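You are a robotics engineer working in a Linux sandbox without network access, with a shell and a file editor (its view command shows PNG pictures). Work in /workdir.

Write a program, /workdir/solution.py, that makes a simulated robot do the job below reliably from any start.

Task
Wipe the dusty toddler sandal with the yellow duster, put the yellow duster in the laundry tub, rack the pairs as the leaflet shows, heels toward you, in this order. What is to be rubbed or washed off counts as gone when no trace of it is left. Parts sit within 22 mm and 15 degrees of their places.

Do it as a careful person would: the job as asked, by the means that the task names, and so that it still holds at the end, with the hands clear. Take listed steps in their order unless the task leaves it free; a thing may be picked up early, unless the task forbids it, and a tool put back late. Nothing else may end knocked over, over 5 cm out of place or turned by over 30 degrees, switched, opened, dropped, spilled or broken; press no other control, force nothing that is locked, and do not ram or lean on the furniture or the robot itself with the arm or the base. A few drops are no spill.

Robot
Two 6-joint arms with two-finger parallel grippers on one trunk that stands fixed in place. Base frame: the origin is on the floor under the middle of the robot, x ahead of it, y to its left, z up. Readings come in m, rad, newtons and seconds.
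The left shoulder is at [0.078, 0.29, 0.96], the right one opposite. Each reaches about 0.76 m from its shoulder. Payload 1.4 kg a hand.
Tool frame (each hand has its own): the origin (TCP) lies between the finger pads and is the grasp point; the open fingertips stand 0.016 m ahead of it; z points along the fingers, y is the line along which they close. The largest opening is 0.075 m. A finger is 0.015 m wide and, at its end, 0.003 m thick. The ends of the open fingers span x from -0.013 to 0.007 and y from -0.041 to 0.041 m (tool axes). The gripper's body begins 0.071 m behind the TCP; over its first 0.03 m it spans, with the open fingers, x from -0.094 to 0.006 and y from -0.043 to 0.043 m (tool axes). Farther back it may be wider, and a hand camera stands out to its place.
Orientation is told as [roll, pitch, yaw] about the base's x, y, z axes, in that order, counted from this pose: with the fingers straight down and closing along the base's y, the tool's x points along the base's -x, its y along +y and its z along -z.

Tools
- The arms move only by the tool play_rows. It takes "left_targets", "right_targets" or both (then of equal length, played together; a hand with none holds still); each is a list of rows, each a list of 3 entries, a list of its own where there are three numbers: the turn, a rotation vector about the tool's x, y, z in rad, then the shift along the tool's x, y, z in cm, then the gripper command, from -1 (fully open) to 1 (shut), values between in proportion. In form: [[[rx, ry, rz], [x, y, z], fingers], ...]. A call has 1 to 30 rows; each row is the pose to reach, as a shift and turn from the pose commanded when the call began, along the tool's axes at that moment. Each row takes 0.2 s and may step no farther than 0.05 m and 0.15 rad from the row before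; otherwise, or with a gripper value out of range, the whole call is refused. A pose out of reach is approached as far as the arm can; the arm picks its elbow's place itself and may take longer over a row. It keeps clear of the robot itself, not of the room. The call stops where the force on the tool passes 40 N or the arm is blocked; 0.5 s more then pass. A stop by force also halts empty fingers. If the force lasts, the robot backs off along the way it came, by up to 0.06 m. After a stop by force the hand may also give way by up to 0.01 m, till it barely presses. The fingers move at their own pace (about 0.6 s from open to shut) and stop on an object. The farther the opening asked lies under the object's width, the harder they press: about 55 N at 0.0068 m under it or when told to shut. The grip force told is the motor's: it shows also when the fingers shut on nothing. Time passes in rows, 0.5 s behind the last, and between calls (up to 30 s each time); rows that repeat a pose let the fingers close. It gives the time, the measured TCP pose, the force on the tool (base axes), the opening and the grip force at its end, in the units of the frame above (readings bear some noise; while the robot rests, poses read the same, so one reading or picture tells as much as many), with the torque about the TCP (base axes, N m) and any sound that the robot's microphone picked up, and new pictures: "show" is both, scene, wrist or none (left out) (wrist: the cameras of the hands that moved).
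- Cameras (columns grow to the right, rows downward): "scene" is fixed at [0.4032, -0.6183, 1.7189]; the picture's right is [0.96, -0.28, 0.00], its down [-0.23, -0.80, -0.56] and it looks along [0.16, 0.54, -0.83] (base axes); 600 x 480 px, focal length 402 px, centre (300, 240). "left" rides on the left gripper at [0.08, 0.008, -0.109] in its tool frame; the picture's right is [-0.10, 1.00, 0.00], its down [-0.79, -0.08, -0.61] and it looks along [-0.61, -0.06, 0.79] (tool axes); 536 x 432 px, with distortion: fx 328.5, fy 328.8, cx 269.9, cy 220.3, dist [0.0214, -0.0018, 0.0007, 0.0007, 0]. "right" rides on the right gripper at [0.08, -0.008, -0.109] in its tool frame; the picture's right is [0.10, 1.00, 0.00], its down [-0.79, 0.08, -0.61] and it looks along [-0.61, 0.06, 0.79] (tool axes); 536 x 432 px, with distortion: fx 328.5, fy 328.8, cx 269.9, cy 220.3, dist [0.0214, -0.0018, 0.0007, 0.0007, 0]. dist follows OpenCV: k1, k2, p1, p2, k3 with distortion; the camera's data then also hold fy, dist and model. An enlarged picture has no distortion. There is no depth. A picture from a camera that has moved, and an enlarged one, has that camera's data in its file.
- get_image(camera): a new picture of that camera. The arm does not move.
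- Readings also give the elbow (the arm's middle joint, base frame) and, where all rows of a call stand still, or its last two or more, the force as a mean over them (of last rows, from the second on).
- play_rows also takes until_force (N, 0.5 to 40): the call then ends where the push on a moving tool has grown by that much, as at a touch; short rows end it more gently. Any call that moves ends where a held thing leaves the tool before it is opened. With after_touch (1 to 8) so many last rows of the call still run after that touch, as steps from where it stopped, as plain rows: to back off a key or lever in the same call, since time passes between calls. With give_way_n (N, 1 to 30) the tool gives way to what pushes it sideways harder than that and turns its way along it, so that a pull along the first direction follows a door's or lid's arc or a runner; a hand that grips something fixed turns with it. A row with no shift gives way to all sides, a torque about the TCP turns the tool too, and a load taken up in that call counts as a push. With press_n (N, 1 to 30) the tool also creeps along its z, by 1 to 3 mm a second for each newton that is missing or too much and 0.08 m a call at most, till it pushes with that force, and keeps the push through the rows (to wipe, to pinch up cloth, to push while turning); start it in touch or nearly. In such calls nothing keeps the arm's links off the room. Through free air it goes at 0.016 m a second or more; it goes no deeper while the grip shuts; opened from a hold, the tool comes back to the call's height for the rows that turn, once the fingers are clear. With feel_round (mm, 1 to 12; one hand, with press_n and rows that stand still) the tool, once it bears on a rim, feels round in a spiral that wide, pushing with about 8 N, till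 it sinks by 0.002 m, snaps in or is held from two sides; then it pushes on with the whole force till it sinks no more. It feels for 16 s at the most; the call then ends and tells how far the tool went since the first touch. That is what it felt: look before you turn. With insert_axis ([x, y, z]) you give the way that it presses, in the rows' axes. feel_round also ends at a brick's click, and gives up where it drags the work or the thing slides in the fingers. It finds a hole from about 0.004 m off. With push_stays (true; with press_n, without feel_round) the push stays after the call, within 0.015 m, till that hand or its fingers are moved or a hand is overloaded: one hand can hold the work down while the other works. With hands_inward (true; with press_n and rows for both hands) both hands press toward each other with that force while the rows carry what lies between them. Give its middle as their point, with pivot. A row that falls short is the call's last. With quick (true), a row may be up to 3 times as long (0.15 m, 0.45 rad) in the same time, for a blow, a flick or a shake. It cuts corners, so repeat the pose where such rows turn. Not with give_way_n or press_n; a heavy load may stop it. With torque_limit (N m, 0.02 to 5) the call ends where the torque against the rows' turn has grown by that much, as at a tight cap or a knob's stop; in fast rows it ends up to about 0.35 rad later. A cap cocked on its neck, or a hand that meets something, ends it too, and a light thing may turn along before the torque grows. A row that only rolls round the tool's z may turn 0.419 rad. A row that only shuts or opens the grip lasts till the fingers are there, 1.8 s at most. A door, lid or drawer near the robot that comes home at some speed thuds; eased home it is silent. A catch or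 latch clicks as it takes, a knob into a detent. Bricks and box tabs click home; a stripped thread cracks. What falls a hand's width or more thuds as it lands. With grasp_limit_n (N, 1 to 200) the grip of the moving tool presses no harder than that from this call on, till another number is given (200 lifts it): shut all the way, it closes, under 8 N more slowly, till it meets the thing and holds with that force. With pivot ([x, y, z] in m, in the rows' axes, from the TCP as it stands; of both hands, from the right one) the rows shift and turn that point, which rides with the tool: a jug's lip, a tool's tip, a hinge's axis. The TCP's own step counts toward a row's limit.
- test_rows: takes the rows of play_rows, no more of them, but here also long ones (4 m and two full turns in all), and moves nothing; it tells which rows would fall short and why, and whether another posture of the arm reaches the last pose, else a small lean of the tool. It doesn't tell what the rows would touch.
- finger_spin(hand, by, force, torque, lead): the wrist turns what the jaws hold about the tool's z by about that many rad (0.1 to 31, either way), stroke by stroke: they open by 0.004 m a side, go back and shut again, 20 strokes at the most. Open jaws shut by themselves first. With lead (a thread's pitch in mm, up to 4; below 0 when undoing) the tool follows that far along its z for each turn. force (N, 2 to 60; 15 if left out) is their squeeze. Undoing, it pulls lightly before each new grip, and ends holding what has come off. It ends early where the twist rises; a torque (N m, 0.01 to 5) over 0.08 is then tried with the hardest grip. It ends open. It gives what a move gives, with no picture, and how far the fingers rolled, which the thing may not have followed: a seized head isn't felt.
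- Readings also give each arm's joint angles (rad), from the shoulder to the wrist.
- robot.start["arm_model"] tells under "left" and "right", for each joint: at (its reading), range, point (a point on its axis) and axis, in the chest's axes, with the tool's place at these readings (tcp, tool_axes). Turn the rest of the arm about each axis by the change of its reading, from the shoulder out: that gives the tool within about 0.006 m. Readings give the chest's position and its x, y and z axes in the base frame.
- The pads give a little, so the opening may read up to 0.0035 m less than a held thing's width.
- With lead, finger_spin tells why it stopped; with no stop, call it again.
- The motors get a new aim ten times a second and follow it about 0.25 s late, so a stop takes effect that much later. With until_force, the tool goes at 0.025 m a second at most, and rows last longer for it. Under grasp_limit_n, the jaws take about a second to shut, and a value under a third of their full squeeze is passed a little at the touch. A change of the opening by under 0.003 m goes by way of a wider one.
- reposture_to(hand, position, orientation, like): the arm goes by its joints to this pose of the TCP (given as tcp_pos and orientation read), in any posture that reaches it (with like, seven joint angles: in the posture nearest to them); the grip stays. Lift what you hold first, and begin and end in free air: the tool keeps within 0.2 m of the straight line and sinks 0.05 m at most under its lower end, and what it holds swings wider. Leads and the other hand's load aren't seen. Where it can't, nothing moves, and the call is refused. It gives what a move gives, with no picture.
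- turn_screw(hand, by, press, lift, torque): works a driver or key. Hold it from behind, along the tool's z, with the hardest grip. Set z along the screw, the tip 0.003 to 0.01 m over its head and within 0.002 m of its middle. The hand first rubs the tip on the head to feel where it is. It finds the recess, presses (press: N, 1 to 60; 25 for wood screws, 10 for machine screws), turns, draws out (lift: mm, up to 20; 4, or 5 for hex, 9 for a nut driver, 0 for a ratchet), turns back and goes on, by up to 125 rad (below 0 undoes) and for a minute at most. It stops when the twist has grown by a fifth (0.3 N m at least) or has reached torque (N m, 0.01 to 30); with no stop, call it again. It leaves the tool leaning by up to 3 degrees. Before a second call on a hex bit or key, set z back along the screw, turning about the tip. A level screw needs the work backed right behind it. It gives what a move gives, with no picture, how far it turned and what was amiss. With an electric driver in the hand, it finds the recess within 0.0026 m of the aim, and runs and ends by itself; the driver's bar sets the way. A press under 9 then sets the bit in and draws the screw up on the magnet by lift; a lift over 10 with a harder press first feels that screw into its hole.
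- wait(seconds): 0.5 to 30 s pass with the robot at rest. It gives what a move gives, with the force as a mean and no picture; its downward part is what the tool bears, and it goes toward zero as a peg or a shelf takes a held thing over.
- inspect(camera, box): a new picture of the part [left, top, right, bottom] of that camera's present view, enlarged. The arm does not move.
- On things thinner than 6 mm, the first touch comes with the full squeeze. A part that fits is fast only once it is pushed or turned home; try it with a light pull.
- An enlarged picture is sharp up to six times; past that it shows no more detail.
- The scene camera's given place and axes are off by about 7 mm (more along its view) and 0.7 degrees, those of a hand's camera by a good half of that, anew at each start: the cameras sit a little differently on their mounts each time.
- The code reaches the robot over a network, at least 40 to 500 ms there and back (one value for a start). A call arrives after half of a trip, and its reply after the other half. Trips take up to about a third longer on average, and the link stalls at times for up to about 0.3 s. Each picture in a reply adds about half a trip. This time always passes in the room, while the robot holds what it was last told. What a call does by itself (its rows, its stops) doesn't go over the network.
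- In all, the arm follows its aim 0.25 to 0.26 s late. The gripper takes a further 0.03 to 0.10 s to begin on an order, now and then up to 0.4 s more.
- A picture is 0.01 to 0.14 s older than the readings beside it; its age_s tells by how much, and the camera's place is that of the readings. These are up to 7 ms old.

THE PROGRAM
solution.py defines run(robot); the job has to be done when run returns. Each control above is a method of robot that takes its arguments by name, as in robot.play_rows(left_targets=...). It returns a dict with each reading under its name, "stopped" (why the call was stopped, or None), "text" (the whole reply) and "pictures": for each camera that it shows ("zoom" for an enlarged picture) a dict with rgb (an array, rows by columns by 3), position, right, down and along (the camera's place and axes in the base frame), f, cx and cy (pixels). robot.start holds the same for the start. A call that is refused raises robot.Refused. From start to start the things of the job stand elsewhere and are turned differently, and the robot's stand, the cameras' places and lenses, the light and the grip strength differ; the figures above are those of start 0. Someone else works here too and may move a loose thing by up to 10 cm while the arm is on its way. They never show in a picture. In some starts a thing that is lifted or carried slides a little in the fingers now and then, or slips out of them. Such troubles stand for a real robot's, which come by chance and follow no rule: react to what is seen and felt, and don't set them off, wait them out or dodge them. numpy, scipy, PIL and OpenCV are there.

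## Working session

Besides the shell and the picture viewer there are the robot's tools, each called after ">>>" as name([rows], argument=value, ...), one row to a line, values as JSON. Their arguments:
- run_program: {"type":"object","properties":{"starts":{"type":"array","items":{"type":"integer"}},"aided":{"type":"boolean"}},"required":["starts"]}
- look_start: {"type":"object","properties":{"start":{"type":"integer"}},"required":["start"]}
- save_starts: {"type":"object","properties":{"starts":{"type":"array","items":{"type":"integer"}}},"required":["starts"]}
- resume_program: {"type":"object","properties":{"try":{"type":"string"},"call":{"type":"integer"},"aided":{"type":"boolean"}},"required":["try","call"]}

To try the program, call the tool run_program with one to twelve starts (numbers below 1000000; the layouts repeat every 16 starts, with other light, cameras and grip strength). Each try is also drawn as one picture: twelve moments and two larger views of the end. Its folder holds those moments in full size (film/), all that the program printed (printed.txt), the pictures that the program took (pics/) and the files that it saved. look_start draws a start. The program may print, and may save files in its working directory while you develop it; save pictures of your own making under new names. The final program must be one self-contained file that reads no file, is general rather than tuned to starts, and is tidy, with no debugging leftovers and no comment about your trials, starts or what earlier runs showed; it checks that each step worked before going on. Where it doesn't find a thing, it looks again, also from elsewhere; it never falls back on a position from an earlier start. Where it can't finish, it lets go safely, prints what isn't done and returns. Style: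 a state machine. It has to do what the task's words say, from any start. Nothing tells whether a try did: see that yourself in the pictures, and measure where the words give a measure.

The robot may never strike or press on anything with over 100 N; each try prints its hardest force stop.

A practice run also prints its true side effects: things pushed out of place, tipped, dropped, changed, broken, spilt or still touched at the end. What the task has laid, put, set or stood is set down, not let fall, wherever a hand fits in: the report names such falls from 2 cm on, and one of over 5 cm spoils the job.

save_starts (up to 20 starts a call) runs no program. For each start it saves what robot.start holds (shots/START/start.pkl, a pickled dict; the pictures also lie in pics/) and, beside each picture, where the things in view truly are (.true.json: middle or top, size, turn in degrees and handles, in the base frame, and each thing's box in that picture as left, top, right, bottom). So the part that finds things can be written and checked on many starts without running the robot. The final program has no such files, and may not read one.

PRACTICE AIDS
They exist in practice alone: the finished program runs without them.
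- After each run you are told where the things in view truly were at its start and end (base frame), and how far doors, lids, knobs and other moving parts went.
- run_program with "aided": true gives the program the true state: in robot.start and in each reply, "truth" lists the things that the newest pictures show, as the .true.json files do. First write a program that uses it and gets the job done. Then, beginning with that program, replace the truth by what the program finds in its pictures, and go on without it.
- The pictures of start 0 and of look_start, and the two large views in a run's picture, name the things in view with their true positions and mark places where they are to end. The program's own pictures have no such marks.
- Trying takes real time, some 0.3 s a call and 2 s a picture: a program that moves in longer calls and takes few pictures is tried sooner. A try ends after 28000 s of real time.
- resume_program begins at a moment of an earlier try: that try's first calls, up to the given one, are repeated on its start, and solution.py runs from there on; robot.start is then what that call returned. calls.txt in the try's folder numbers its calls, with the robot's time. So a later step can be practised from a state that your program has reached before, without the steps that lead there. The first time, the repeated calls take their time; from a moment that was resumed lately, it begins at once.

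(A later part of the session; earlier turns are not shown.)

```bash
cd /workdir; python3 dev/places.py 'runs/024_*'; tail -1 runs/024_start30/log.txt; grep "sight#\|moved\|APPROACH" runs/024_start30/log.txt | grep -v release | cut -c1-150 | awk '/sight#/{printf "%s", $0; getline n; if (n ~ /moved/) {sub(/.*moved/,"",n); print " ||" n} else {print ""; print n}; next} {print}' | sed -E 's/tilt0//; s/   sight//; s/\] [rlt][a-z]{2}:.*\|\|/] ||/' | cut -c1-200 | head -45; grep "settle\|touch\|release" runs/024_start18/log.txt | head -60 | sed 's/calls..//; s/   //' | paste - - - | cut -c1-200
```

```text
start18 cl+0(-4,-1,1) [-1] cl-1(0,1,0) sa+2(-1,-2,2) sa-1(-3,1,1) [-4] tr-1(-2,-4,-3) [+0] tr-2(3,4,4) tr+0(-4,2,5) sl+0(1,-3,-4) [+1] sl+0(2,-1,-2)
start30 cl+0(-1,-8,1) cl+2(0,-4,0) sa+3(-2,-2,2) sa-1(-4,-1,2) tr+4(-2,-1,0) [+1] tr-1(-3,6,0) sl+2(-2,-1,0) [-2] sl-3(-2,6,-1) cl-2(-3,0,1)
touch,dx,dy,yaw,est dx,dy mean [ 0.1 -1.5 -0.4  0.5  3.5 -0.2] sd [1.8 2.  3.4 2.1 2.  2.5] min [-3 -4 -8 -4  1 -4] max [4 3 6 5 9 6]
end calls 379 sim 678 real 1319 cpu 148 rss 358
#15 right q[-4, 37, -22, 3] w[20, -5, 0] inn[13, -13, -1, -32, 37, -4] rra:2.4/0.3 ttu:1.9/0.2 lsa:2.0/0.8 rtr:2.0/0.4 lsl:2.2/0.7
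#18 left q[-3, 83, 43, -10] w[22, -10, 2] inn[6, 1, 4, 69, 75, -9] rra:2.1/0.2 rcl:2.3/0.8 rsa:1.9/0.9 ltr:2.0/0.8
#20 left q[-3, 83, 41, -11] w[22, -10, 2] inn[0, 0, -1, -2, 0, 0] ||[-6, 9] 1 true[541, 473, 740] 27  d[6, 0] 1
#22 left q[-3, 83, 44, -9] w[22, -10, 2] inn[0, 0, -1, 4, 0, 0] ||[-10, 11] 0 true[492, 295, 740] -19  d[3, 4] 2
#25 left q[-2, 85, 46, -7] w[28, -6, 2] inn[7, 8, 1, 6, 1, 6] ||[-7, 4] 1 true[469, 179, 740] 15  d[9, -2] -1
#27 left q[1, 87, 46, -10] w[29, -7, 1] inn[2, 1, -1, 4, 4, 0] ||[-5, 3] -2 true[472, 73, 740] 6  d[12, -3] 0
#29 left q[-8, 93, 49, -5] w[29, -3, 1] inn[-6, 2, -3, 13, 9, -7] ||[-1, -2] 1 true[481, -71, 740] -180  d[16, -7] 2
#32 right q[-4, 38, -25, 1] w[22, -7, 0] inn[3, -5, 1, -6, -2, -2] ||[-4, 1] -0 true[487, -162, 740] 2  d[16, -5] 1
#34 right q[-4, 39, -25, 1] w[23, -6, -1] inn[1, 1, -1, 0, 1, 0] ||[-5, -5] -0 true[455, -293, 740] -10  d[16, -9] -2
#36 right q[-2, 42, -24, -2] w[24, -6, -1] inn[1, 2, 0, 2, 1, -2] ||[-6, -11] -1 true[482, -424, 740] -48  d[18, -12] 0
38 t105 APPROACH left clog left tilt24 st-0.04 f0 -> [680, 248, 780] 1 cost1.08
#41 left q[-6, 93, 49, -6] w[28, -4, 1] inn[-2, 0, 0, -2, 2, 2] ||[1, 0] 1 true[469, 179, 740] 15  d[9, -1] -0
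#43 left q[-5, 103, 45, -12] w[30, -5, -2] inn[-1, -1, -3, 1, 16, -10] ||[0, -2] 0 true[469, 179, 740] 15  d[9, -3] 0
#60 left q[-9, 103, 44, -9] w[31, -5, -2] inn[0, -2, -1, -2, 4, -4] ||[2, -3] -0 true[667, 247, 780] 1  d[15, -2] -1
62 t144 APPROACH right clog left tilt27 st-0.04 f0 -> [681, 178, 780] 1 cost1.25
#64 left q[-9, 103, 44, -9] w[31, -5, -2] inn[0, 0, 0, 0, 0, 0] ||[4, 4] -1 true[541, 473, 740] 27  d[10, 4] -0
#66 left q[-10, 104, 44, -9] w[31, -4, -2] inn[1, 1, 0, 0, 0, 0] ||[0, -1] 0 true[541, 473, 740] 27  d[10, 3] -0
78 t167 APPROACH right clog left tilt27 st-0.04 f0 -> [681, 178, 780] 1 cost1.25
#80 left q[-10, 103, 44, -9] w[31, -4, -2] inn[0, 0, 0, 0, 0, 0] ||[-2, 10] 0 true[534, 469, 740] 28  d[10, 3] 0
#82 left q[-10, 104, 44, -9] w[32, -4, -3] inn[1, 0, 0, 0, 0, 0] ||[0, 1] -0 true[534, 469, 740] 28  d[9, 3] -0
#100 left q[-9, 102, 44, -11] w[34, -7, -2] inn[3, -2, -3, 2, 7, -1] ||[4, -4] -0 true[668, 181, 780] 0  d[17, -7] 0
102 t208 APPROACH left sandal left tilt30 st-0.04 f0 -> [681, 101, 780] 1 cost1.11
#104 left q[-8, 103, 44, -9] w[35, -6, -2] inn[1, 1, 1, 1, 0, 4] ||[1, -4] 0 true[472, 73, 740] 6  d[13, -7] 0
#106 left q[-6, 109, 41, -15] w[37, -8, -3] inn[2, -1, -2, 7, 13, -6] ||[1, -1] -0 true[472, 73, 740] 6  d[14, -8] 0
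#126 left q[-6, 109, 40, -15] w[38, -8, -3] inn[2, 0, -2, 1, 7, -2] ||[4, -2] 2 true[666, 106, 780] 2  d[19, -7] 0
128 t244 APPROACH right sandal left tilt45 st-0.05 f0 -> [682, 31, 780] 1 cost1.48
#130 left q[-4, 112, 35, -20] w[39, -8, -3] inn[0, 1, -3, 19, 7, -4] ||[3, -2] -0 true[487, -162, 740] 2  d[19, -8] 1
#132 left q[-3, 114, 35, -23] w[40, -8, -3] inn[0, 1, -2, 12, 2, -4] ||[-1, 0] 0 true[487, -162, 740] 2  d[18, -8] 1
#153 left q[-4, 112, 35, -22] w[42, -8, -3] inn[3, -1, 1, -3, -2, 0] ||[1, -1] 2 true[664, 37, 780] 2  d[19, -7] 1
155 t284 APPROACH left trainer right tilt42 st-0.04 f0 -> [683, -45, 780] 1 cost1.15
#158 right q[-1, 45, -24, -3] w[24, -7, -1] inn[-1, -1, 0, -1, 6, 0] ||[1, -1] 0 true[455, -293, 740] -10  d[16, -10] -2
#160 right q[3, 66, -20, -5] w[30, -8, -6] inn[0, 2, -7, 2, 26, 6] ||[-2, 1] -1 true[455, -293, 740] -10  d[15, -9] -3
#178 right q[-3, 64, -16, 3] w[33, -7, -5] inn[3, -3, -5, -13, 16, 6] ||[3, 0] -0 true[666, -39, 780] 0  d[20, -6] 0
180 t326 APPROACH right trainer left  st-0.04 f0 -> [500, 111, 740] 0 cost2.39
#183 left q[-4, 112, 30, -22] w[43, -9, -2] inn[1, -1, 1, -9, -5, 0] ||[11, -9] -3 true[492, 295, 740] -19  d[14, -5] -1
#187 left q[-3, 112, 31, -21] w[42, -9, -2] inn[0, 0, 1, -2, -3, 4] ||[0, 0] 0 true[666, 106, 780] 2  d[19, -7] 0
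#189 left q[-3, 112, 30, -21] w[43, -9, -2] inn[1, 0, 0, 0, 1, 0] ||[1, 0] 0 true[664, 37, 780] 2  d[20, -7] 1
191 t350 APPROACH right trainer left  st-0.04 f0 -> [500, 111, 740] 0 cost2.38
#193 left q[-3, 112, 27, -22] w[44, -11, -3] inn[2, -2, 1, -8, -5, -1] ||[3, -1] -0 true[492, 295, 740] -19  d[17, -6] -1
#195 left q[-3, 112, 26, -21] w[45, -11, -3] inn[1, 0, 0, -2, -2, 1] ||[-1, 0] 0 true[492, 295, 740] -19  d[16, -6] -1
#213 left q[-2, 112, 27, -21] w[45, -10, -3] inn[0, 0, 0, 0, -3, 1] ||[4, 3] 0 true[485, 122, 740] 1  d[19, -8] -1
215 t388 APPROACH right trainer right tilt33 st-0.04 f0 -> [683, -115, 780] 1 cost1.24
#218 right q[0, 68, -17, 2] w[34, -9, -4] inn[-1, -3, -1, -13, -1, -1] ||[0, 1] 1 true[485, 122, 740] 1  d[19, -6] 1
#220 right q[-1, 69, -17, 3] w[34, -9, -5] inn[0, 0, -2, -6, 1, 2] ||[0, 0] 0 true[485, 122, 740] 1  d[19, -7] 1
#238 right q[2, 69, -16, 0] w[36, -9, -4] inn[2, 2, 0, 5, 2, 2] ||[2, 6] 1 true[665, -102, 780] 0  d[20, -7] 1
settle left [-1, 0, -1]->[-1, 0, -1] 45	settle left [-2, 1, 5]->[-2, -1, 0] 47	settle left [-4, 1, -5]->[1, 0, -1] 51
settle left [0, -1, 0]->[0, -1, 0] 52	touch -0 free-6 lag[-3, 0, 4] 56	release#58 left w0.0474 at[665, 293, 807] moved[0, 0, 0]
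settle left [-2, 0, -3]->[0, 0, 0] 69	settle left [0, 0, 9]->[-1, 0, 0] 71	settle left [-1, 0, -2]->[-1, 0, -2] 74
settle left [-1, -1, 0]->[-1, -1, 0] 75	touch -1 free-2 lag[-1, 0, 7] 79	release#81 left w0.0472 at[482, 438, 765] moved[1, 0, 0]
settle left [-1, 0, 0]->[-1, 0, 0] 95	settle left [-2, 0, 5]->[-2, -1, -1] 97	settle left [-2, 0, -3]->[0, 1, 0] 102
settle left [-1, 2, 0]->[-1, 2, 0] 103	touch -1 free-3 lag[-1, 1, 8] 108	release#110 left w0.0470 at[665, 224, 805] moved[2, 0, 1]
settle left [-1, 0, -2]->[-1, 0, -2] 120	settle left [-1, 1, 4]->[-1, 0, 1] 122	settle left [-5, 1, -5]->[0, 0, -1] 126
settle left [1, 0, 0]->[1, 0, 0] 127	touch 2 free-5 lag[-1, 0, 5] 131	release#133 left w0.0447 at[667, 146, 799] moved[0, 0, 1]
settle left [-2, 1, -6]->[-1, 0, 1] 144	settle left [2, 0, 11]->[-1, -2, 1] 146	settle left [-3, 4, -7]->[0, 1, 0] 151
settle left [1, 1, 0]->[1, 1, 0] 152	touch -1 free-3 lag[0, 1, 7] 157	release#159 left w0.0441 at[656, 76, 796] moved[1, 0, 1]
settle right [0, 1, -2]->[0, 1, -2] 170	settle right [0, 0, 5]->[-1, 0, 1] 172	settle right [-3, 0, -3]->[0, 0, -1] 176
settle right [0, -1, 0]->[0, -1, 0] 177	touch -4 free-2 lag[-2, 0, 9] 182	release#184 right w0.0443 at[460, -181, 777] moved[2, 0, -1]
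settle left [-1, 2, -2]->[-1, 2, -2] 195	settle left [-1, 2, 5]->[0, -1, 0] 197	settle left [-6, 6, -18]->[-1, 0, 2] 202
settle left [0, 0, 0]->[0, 0, 0] 203	touch -1 free-8 lag[-2, 2, 3] 208	release#210 left w0.0427 at[665, 0, 820] moved[0, 0, 0]
settle left [0, -1, 0]->[0, -1, 0] 220	settle left [-2, 2, 6]->[-1, -2, 1] 222	settle left [-2, 1, -2]->[1, 1, -2] 226
settle left [1, 0, 0]->[1, 0, 0] 227	touch 0 free-3 lag[-1, 1, 6] 231	release#233 left w0.0433 at[482, 138, 781] moved[0, 0, 0]
settle right [0, 1, 1]->[0, 1, 1] 244	settle right [-1, 0, 7]->[0, -1, 0] 246	settle right [-3, -4, -11]->[-1, 2, -1] 251
settle right [-1, 2, 0]->[-1, 2, 0] 252	touch -2 free-10 lag[-3, 0, 0] 257	release#259 right w0.0438 at[663, -66, 819] moved[0, 0, 0]
settle right [1, -2, 0]->[1, -2, 0] 269	settle right [-2, 0, 8]->[0, -1, 0] 271	settle right [-6, -3, -11]->[-1, 1, -2] 275
settle right [-2, 0, 0]->[-2, 0, 0] 276	touch -0 free-9 lag[-4, -1, -1] 280	release#282 right w0.0435 at[652, -68, 821] moved[2, 1, 2]
```

```bash
cd /workdir && ls && ls dev src && wc -l src/*.py
```

```text
__pycache__
dev
pics
runs
shots
solution.py
src
start0
dev:
a.png
b.png
build.sh
colours.pkl
colours.py
data.py
dbg.py
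e1.py
e2.py
e3.py
e4.py
e5.py
e6.py
e7.py
e8.py
ed.py
env.py
feet0.py
fit.pkl
fit3.pkl
fit3.py
fit3_data.pkl
fit3_data.py
fitshape.py
fitshape2.py
handerr.pkl
hdr.py
joint0.pkl
joint1.pkl
kin.py
lib0.py
m0.png
m12.png
m6.png
montage.py
mounts.pkl
mslip-on.png
mtrainer.png
places.py
replay.py
s1.pkl
s2.pkl
s3.pkl
s4.pkl
shifts.pkl
show.py
slides.py
src_022
t_dust.py
t_e8.py
t_e8b.py
t_joint.py
t_joint2.py
t_joint3.py
t_joint4.py
t_lead.py
t_mem.py
t_plan.py
t_sights.py
t_survey.py
util.py
v.py
wipes.py
x_dusteronly.py
x_feet.py
x_skipduster.py

src:
00_head.py
05_things.py
10_geometry.py
20_shapes.py
30_vision.py
40_scene.py
50_arm.py
60_plan.py
70_skills.py
80_job.py
   20 src/00_head.py
   60 src/05_things.py
  124 src/10_geometry.py
  142 src/20_shapes.py
  256 src/30_vision.py
  288 src/40_scene.py
  173 src/50_arm.py
  179 src/60_plan.py
  216 src/70_skills.py
  290 src/80_job.py
 1748 total
```

```bash
cd /workdir && cat src/00_head.py src/05_things.py src/10_geometry.py src/20_shapes.py
```

```text
import copy
from collections import namedtuple
from contextlib import suppress
from enum import Enum, auto
from functools import cached_property

import cv2
import numpy as np
from scipy import ndimage
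from scipy.interpolate import CubicSpline, make_interp_spline
from scipy.linalg import block_diag
from scipy.spatial.transform import Rotation

UP = np.array([0.0, 0.0, 1.0])
FINGERS_DOWN = np.diag([-1.0, 1.0, -1.0])
SIDES = {"left": 1.0, "right": -1.0}
FULL_OPENING = 0.075
deg = np.radians


# ---------------------------------------------------------------- the things of the job

TABLE = 0.74
RACK_TOP = 0.04

# A kind of shoe: curves round it from the sole up (see ring), the colours between them, its straps (see arch),
# its most telling colour, and how high above the sole the fingers take it.
Kind = namedtuple("Kind", "rings bands straps colour grip_height")
KINDS = {
    "clog": Kind(
        [(-67, 70, 22, 22, 26, 24, 0, 0, 0, 0, 4),
         (-71, 71, 24, 25, 28, 26, 11, 12, 12, 13, 15),
         (-70, 66, 23, 24, 27, 26, 21, 20, 22, 27, 31),
         (-71, 46, 21, 23, 25, 24, 25, 25, 27, 37, 43),
         (-68, 24, 21, 23, 22, 20, 25, 26, 25, 33, 49)],
        ["pink", "pink", "pink", "pink", "lining"], [], "pink", 0.025),
    "sandal": Kind(
        [(-69, 69, 22, 21, 26, 25, 0, 0, 0, 0, 3),
         (-73, 72, 22, 22, 28, 24, 5, 6, 6, 6, 8),
         (-72, 72, 23, 23, 27, 26, 14, 15, 12, 10, 15),
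         (-72, 70, 22, 22, 25, 23, 17, 17, 14, 12, 15)],
        ["tan", "tan", "footbed", "footbed"],
        [((6, 25, 12, 47), (25, 29, 12, 44)), ((33, 28, 13, 37), (50, 26, 13, 33))], "pink", 0.016),
    "trainer": Kind(
        [(-71, 67, 23, 20, 24, 20, 1, 0, 0, 1, 8),
         (-74, 73, 24, 22, 25, 23, 9, 8, 7, 9, 12),
         (-71, 72, 22, 19, 24, 23, 25, 22, 16, 11, 15),
         (-71, 65, 21, 19, 22, 20, 38, 36, 32, 26, 27),
         (-68, 27, 20, 18, 18, 12, 57, 50, 48, 46, 45),
         (-66, -9, 18, 19, 18, 15, 65, 58, 54, 56, 60),
         (-61, -12, 14, 17, 14, 12, 70, 60, 55, 58, 65)],
        ["white", "white", "blue", "blue", "blue", "blue", "black"], [], "blue", 0.04),
    "slip-on": Kind(
        [(-70, 68, 22, 19, 24, 20, 1, 0, 0, 1, 7),
         (-73, 72, 22, 20, 24, 22, 14, 18, 13, 11, 13),
         (-70, 66, 21, 19, 21, 20, 30, 28, 25, 22, 23),
         (-69, 34, 18, 18, 17, 13, 46, 43, 38, 34, 36),
         (-67, 9, 16, 18, 15, 12, 52, 46, 43, 41, 41),
         (-63, 7, 15, 16, 13, 11, 54, 46, 44, 41, 41)],
        ["black", "red", "red", "red", "red", "black"], [], "red", 0.03),
}

# The leaflet's steps in their order: kind, foot (1 left, -1 right), place to the left of the rack's middle.
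LEAFLET = [("clog", 1, 0.255), ("clog", -1, 0.185), ("sandal", 1, 0.108), ("sandal", -1, 0.038),
           ("trainer", 1, -0.038), ("trainer", -1, -0.108), ("slip-on", 1, -0.185), ("slip-on", -1, -0.255)]

# Colours in logarithmic red-green and blue-green contrast and brightness:
# hue (degrees), saturation, its spread, spread across the hue, brightness, its spread.
COLOURS = {
    "pink": (22, 0.26, 0.09, 0.04, 5.0, 0.5), "lining": (24, 0.32, 0.11, 0.03, 5.0, 0.45),
    "red": (12, 0.47, 0.11, 0.04, 4.3, 0.7), "blue": (121, 0.20, 0.07, 0.03, 4.1, 0.7),
    "footbed": (130, 0.13, 0.06, 0.025, 5.0, 0.4), "white": (-20, 0.03, 0.05, 0.035, 4.9, 0.6),
    "black": (20, 0.03, 0.07, 0.04, 3.3, 0.6), "tan": (-60, 0.33, 0.12, 0.07, 4.3, 0.8),
    "wood": (-27, 0.44, 0.18, 0.05, 4.7, 0.45), "aqua": (154, 0.5, 0.2, 0.06, 4.6, 0.6),
    "yellow": (-82, 2.0, 0.6, 0.12, 4.3, 0.5), "dust": (-65, 0.15, 0.1, 0.025, 5.1, 0.35),
    "table": (0, 0.0, 0.025, 0.028, 4.8, 0.6),
}
HUES = {name: number for number, name in enumerate(COLOURS)}


# ---------------------------------------------------------------- geometry

def turn(vector):
    return Rotation.from_rotvec(vector).as_matrix()


def turn_vector(matrix):
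    return Rotation.from_matrix(matrix).as_rotvec()


def about(axis, angle):
    """Rotation matrices about base axis 0, 1 or 2, for one angle or an array of them."""
    c, s = np.cos(angle), np.sin(angle)
    i, j = (axis + 1) % 3, (axis + 2) % 3
    m = np.zeros(np.shape(angle) + (3, 3))
    m[..., axis, axis] = 1
    m[..., i, i], m[..., j, j], m[..., j, i], m[..., i, j] = c, c, s, -s
    return m


def attitude(yaw, tilt, lean=0.0):
    """Tool axes: fingers down, leaned sideways, tilted forward, then turned to the yaw."""
    return about(2, yaw) @ about(1, -tilt) @ about(0, lean) @ FINGERS_DOWN


def wrap(angle):
    return (angle + np.pi) % (2 * np.pi) - np.pi


def grid(*axes):
    """All combinations of the values along the axes, one to a row."""
    return np.stack(np.meshgrid(*axes, indexing="ij"), -1).reshape(-1, len(axes))


def span(half, step):
    n = int(round(half / step))
    return np.arange(-n, n + 1) * step


def placed(points, pose):
    """Points of a thing's own frame, for the thing standing at pose (x, y, z, heading)."""
    pose = np.asarray(pose, float)
    return points @ np.swapaxes(about(2, pose[..., 3]), -1, -2) + pose[..., None, :3]


def spot(point, pose):
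    return placed(np.array([point], float), pose)[..., 0, :]


def unplaced(points, pose):
    return (points - pose[:3]) @ about(2, pose[3])


LEAST_BEND = 0.25


class Kinematics:
    """Closed-form model of one arm.

    A posture holds: azimuth, rise of the upper arm, elbow bend, wrist bend, wrist swing, roll.
    """

    def __init__(self, model, chest):
        used = [0, 1, 3, 4, 5, 6]
        points = np.array(model["point"])[used] + chest
        axes = np.array(model["axis"])[used]
        tcp, tool = np.array(model["tcp"]) + chest, np.array(model["tool_axes"]).T
        along = np.linalg.lstsq(np.stack([axes[4], -axes[5]], 1), points[5] - points[4], rcond=None)[0]
        wrist = points[4] + along[0] * axes[4]
        self.base = np.array([points[0, 0], points[0, 1], points[1, 2]])
        self.offset = np.linalg.norm(points[1] - self.base)
        self.links = [np.linalg.norm(b - a) for a, b in
                      ((points[1], points[2]), (points[2], points[3]), (points[3], wrist))]
        self.wrist = tool.T @ (wrist - tcp)
        room = np.array(model["range"])[used] - np.array(model["at"])[used, None]
        now = self.posture(tcp, tool)
        self.low, self.high = now + room[:, 0], now + room[:, 1]
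        self.low[0], self.high[0] = -deg(100), deg(100)
        self.low[1], self.high[1] = now[1] - room[1, 1], now[1] - room[1, 0]
        self.low[2] = LEAST_BEND
        for joint in (4, 5):
            self.high[joint] = (room[joint, 1] - room[joint, 0]) / 2
            self.low[joint] = -self.high[joint]

    def posture(self, position, axes):
        """The postures for tool poses; for those that are too far, with the elbow at its straightest."""
        upper, fore, hand = self.links
        wrist = position + axes @ self.wrist - self.base
        azimuth = np.arctan2(wrist[..., 1], wrist[..., 0])
        m = about(2, -azimuth) @ axes @ FINGERS_DOWN
        tilt = np.arctan2(-m[..., 0, 2], m[..., 2, 2])
        swing = -np.arcsin(np.clip(m[..., 1, 2], -1, 1))
        roll = np.arctan2(m[..., 1, 0], m[..., 1, 1])
        out = np.hypot(wrist[..., 0], wrist[..., 1]) - self.offset - hand * np.sin(tilt)
        high = wrist[..., 2] + hand * np.cos(tilt)
        reach = np.hypot(out, high)
        bend = np.arccos(np.clip((reach ** 2 - upper ** 2 - fore ** 2) / (2 * upper * fore), -1, np.cos(LEAST_BEND)))
        rise = np.arctan2(high, out) + np.arctan2(fore * np.sin(bend), upper + fore * np.cos(bend))
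        return np.stack([azimuth, rise, bend, rise - bend - tilt + np.pi / 2, swing, roll], -1)

    def slack(self, posture):
        """The least room (rad) that any joint has left; with none a pose is out of reach."""
        return np.minimum(posture - self.low, self.high - posture).min(-1)

    def limited(self, posture):
        return posture.clip(self.low + 0.02, self.high - 0.02)

    def chain(self, posture):
        """Shoulder, elbow, wrist joint, wrist centre and TCP of postures, and the tool's axes."""
        azimuth, rise, bend, wrist_bend, swing, roll = np.moveaxis(np.asarray(posture), -1, 0)
        out = about(2, azimuth)[..., 0]
        joints = [self.base + self.offset * out]
        for length, slope in zip(self.links, (rise, rise - bend, rise - bend - wrist_bend)):
            joints.append(joints[-1] + length * (np.cos(slope)[..., None] * out + np.sin(slope)[..., None] * UP))
        tilt = rise - bend - wrist_bend + np.pi / 2
        axes = about(2, azimuth) @ about(1, -tilt) @ about(0, swing) @ about(2, roll) @ FINGERS_DOWN
        joints.append(joints[-1] - axes @ self.wrist)
        return np.stack(joints, -2), axes

    def pose(self, posture):
        joints, axes = self.chain(posture)
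        return joints[..., -1, :], axes


# ---------------------------------------------------------------- what the things look like

def covered(view, points, triangles, gap=0.004):
    """Which points lie behind one of the triangles, as the camera sees them."""
    at, depth = view.project(points)
    corners, far = view.project(np.swapaxes(triangles, 0, 1))
    low, high, nearest = corners.min(0).T, corners.max(0).T, far.min(0)
    near = np.flatnonzero((high[0] > at[:, 0].min()) & (low[0] < at[:, 0].max()) & (high[1] > at[:, 1].min())
                          & (low[1] < at[:, 1].max()) & (nearest > 0.02))
    p, t = np.nonzero((at[:, :1] >= low[0, near]) & (at[:, :1] <= high[0, near]) & (at[:, 1:] >= low[1, near])
                      & (at[:, 1:] <= high[1, near]) & (nearest[near] < depth[:, None] - gap))
    arms = corners[:, near[t]] - at[p]
    b, c = arms[[1, 2, 0]], arms[[2, 0, 1]]
    share = b[..., 0] * c[..., 1] - b[..., 1] * c[..., 0]
    share /= share.sum(0) + 1e-9
    hit = (share.min(0) > -1e-4) & ((share * far[:, near[t]]).sum(0) < depth[p] - gap)
    return np.bincount(p[hit], minlength=len(points)) > 0


class Shape:
    """A surface of four-cornered faces. Each sheet is a grid of points with a colour for each band."""

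    def __init__(self, sheets):
        points, faces, colours, count = [], [], [], 0
        for sheet, bands in sheets:
            index = count + np.arange(sheet[..., 0].size).reshape(sheet.shape[:2])
            faces.append(np.stack([index[:-1, :-1], index[:-1, 1:], index[1:, 1:], index[1:, :-1]], -1).reshape(-1, 4))
            colours += [band for band in bands for _ in range(sheet.shape[1] - 1)]
            points.append(sheet.reshape(-1, 3))
            count += index.size
        self.points = np.vstack(points)
        self.radius = np.linalg.norm(self.points, axis=1).max()
        _, kept, same = np.unique(self.points.round(6) + 0.0, axis=0, return_index=True, return_inverse=True)
        self.faces = kept[same.ravel()][np.vstack(faces)]
        self.colours = np.array([HUES[colour] for colour in colours])
        corners = self.points[self.faces]
        self.middles = corners.mean(1)
        self.normals = np.cross(corners[:, 2] - corners[:, 0], corners[:, 3] - corners[:, 1]) / 2
        self.triangles = np.vstack([corners[:, :3], corners[:, [0, 2, 3]]])
        sides = {}
        for number, face in enumerate(self.faces):
            for pair in zip(face, np.roll(face, 1)):
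                if pair[0] != pair[1]:
                    sides.setdefault(tuple(sorted(pair)), []).append(number)
        self.edges = np.array(list(sides))
        self.sides = np.array([(f[0], f[-1]) for f in sides.values()])
        unit = self.normals / (np.linalg.norm(self.normals, axis=1, keepdims=True) + 1e-12)
        first, second = self.sides.T
        self.sharp = ((first == second) | (self.colours[first] != self.colours[second])
                      | ((unit[first] * unit[second]).sum(1) < 0.1)) & (self.colours[first] != HUES["table"])

    def marks(self, view, pose, others):
        """What shows of the shape at this pose: faces with their shares of the picture, and edges."""
        rays = unplaced(view.eye, pose) - self.middles
        facing = (rays * self.normals).sum(1) / np.linalg.norm(rays, axis=1) ** 3
        outline = facing[self.sides[:, 0]] * facing[self.sides[:, 1]] < 0
        edges = self.edges[self.sharp | outline]
        points = placed(np.vstack([self.middles, self.points[edges].mean(1)]), pose)
        free = view.shows(points)
        if not free.any():
            return np.zeros(0, int), np.zeros(0), edges[:0]
        shown = ~covered(view, points, placed(self.triangles, pose))
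        free &= shown & ~covered(view, points, others)
        count = len(facing)
        area = np.abs(facing) / (np.abs(facing) * shown[:count]).sum()
        return np.flatnonzero(free[:count]), area[free[:count]], edges[free[count:]]

    @cached_property
    def field(self):
        """Distances from the shape, taken as solid down to the ground: a grid's corner, its step, the values."""
        low, high = self.points.min(0) - 0.06, self.points.max(0) + 0.06
        low[2] = 0
        step = max(0.002, np.prod(high - low) ** (1 / 3) / 85)
        size = np.ceil((high - low) / step).astype(int)
        tops = np.full(size[:2], -1, np.float32)
        corners = self.points[self.faces]
        for face in corners[np.argsort(corners[..., 2].max(1))]:
            cv2.fillConvexPoly(tops, ((face - low) / step).round().astype(np.int32)[:, 1::-1].copy(), face[:, 2].max())
        above = np.arange(size[2]) * step > np.where(tops > 0, tops, -1)[..., None]
        return low, step, (ndimage.distance_transform_edt(above) * step).astype(np.float32)

    def distance(self, points):
        low, step, values = self.field
        index = np.clip(((points - low) / step + 0.5).astype(int), 0, np.array(values.shape) - 1)
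        return values[index[..., 0], index[..., 1], index[..., 2]]


def ring(back, front, *sizes, count=28):
    """A closed curve round a shoe, from its ends, four half widths and five heights (mm, heel to toe)."""
    angle = np.linspace(0, 2 * np.pi, count + 1)
    along = (1 - np.cos(angle)) / 2
    stations = np.array([0.15, 0.4, 0.65, 0.85])
    width = CubicSpline(stations, sizes[:4] / (2 * np.sqrt(stations * (1 - stations))))(np.clip(along, 0.05, 0.95))
    height = CubicSpline(np.linspace(0, 1, 5), sizes[4:])(along)
    return np.stack([back + along * (front - back), -np.sin(angle) * width, height], -1) / 1000


def arch(along, half_width, foot, top):
    angle = np.linspace(0, np.pi, 11)
    return np.stack([np.full(11, along), half_width * np.cos(angle),
                     foot + (top - foot) * np.abs(np.sin(angle)) ** 0.8], -1) / 1000


def shoe_shape(kind, foot):
    """The surface of a shoe, toe along x. A left shoe (foot 1) curves to the right, its mate to the left."""
    rings = np.array([ring(*row) for row in kind.rings])
    sheets = [(np.concatenate([rings, rings[-1:] * [1, 0, 1]]), kind.bands)]
    sheets += [(np.array([arch(*back), arch(*front)]), ["pink"]) for back, front in kind.straps]
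    curve = CubicSpline(np.linspace(-0.075, 0.075, 6), np.array([0.3, 0.2, 1.2, 1.1, -1.0, -2.1]) / 1000)
    for sheet, _ in sheets:
        sheet[..., 1] += foot * curve(sheet[..., 0])
    return Shape(sheets)


def rack_shape():
    def band(profile, colour):
        return np.array([[(x, y, z) for x in np.linspace(-0.086, 0.075, 5)] for y, z in profile]), [colour]

    sheets = [band([(y - 0.0145, RACK_TOP), (y + 0.0145, RACK_TOP)], "wood") for y in span(0.285, 0.285 / 8)]
    for end in (1, -1):
        sheets.append(band([(end * 0.2995, RACK_TOP), (end * 0.2995, 0.031)], "wood"))
        sheets.append(band([(end * 0.3, 0.0), (end * 0.33, 0.0)], "table"))
    rail = ((0.075, RACK_TOP), (0.075, 0.062), (0.086, 0.062), (0.086, RACK_TOP))
    return Shape(sheets + [(np.array([[(x, y, z) for y in span(0.3, 0.05)] for x, z in rail]), ["wood"] * 3)])


def tub_shape():
    angle = np.linspace(0, 2 * np.pi, 41)
    outline = np.stack([np.cos(angle), np.sin(angle), 0 * angle], -1)
    outline /= (outline ** 14).sum(1, keepdims=True) ** (1 / 14)
    levels = ((0.95, 0.0), (1.0, 0.044), (0.93, 0.004), (0.5, 0.004), (0.0, 0.004))
    return Shape([(np.array([outline * [0.097, 0.09, 0] * size + z * UP for size, z in levels]), ["aqua"] * 4)])


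def block_shape(half_length, half_width, height, colour):
    """A rounded block, for things that only have to be kept clear of."""
    angle = np.linspace(0, 2 * np.pi, 25)
    outline = np.stack([np.cos(angle), np.sin(angle), 0 * angle], -1)
    outline *= [half_length, half_width, 0] / (outline ** 4).sum(1, keepdims=True) ** 0.25
    return Shape([(np.array([outline, outline + height * UP, 0 * outline + height * UP]), [colour] * 2)])
```

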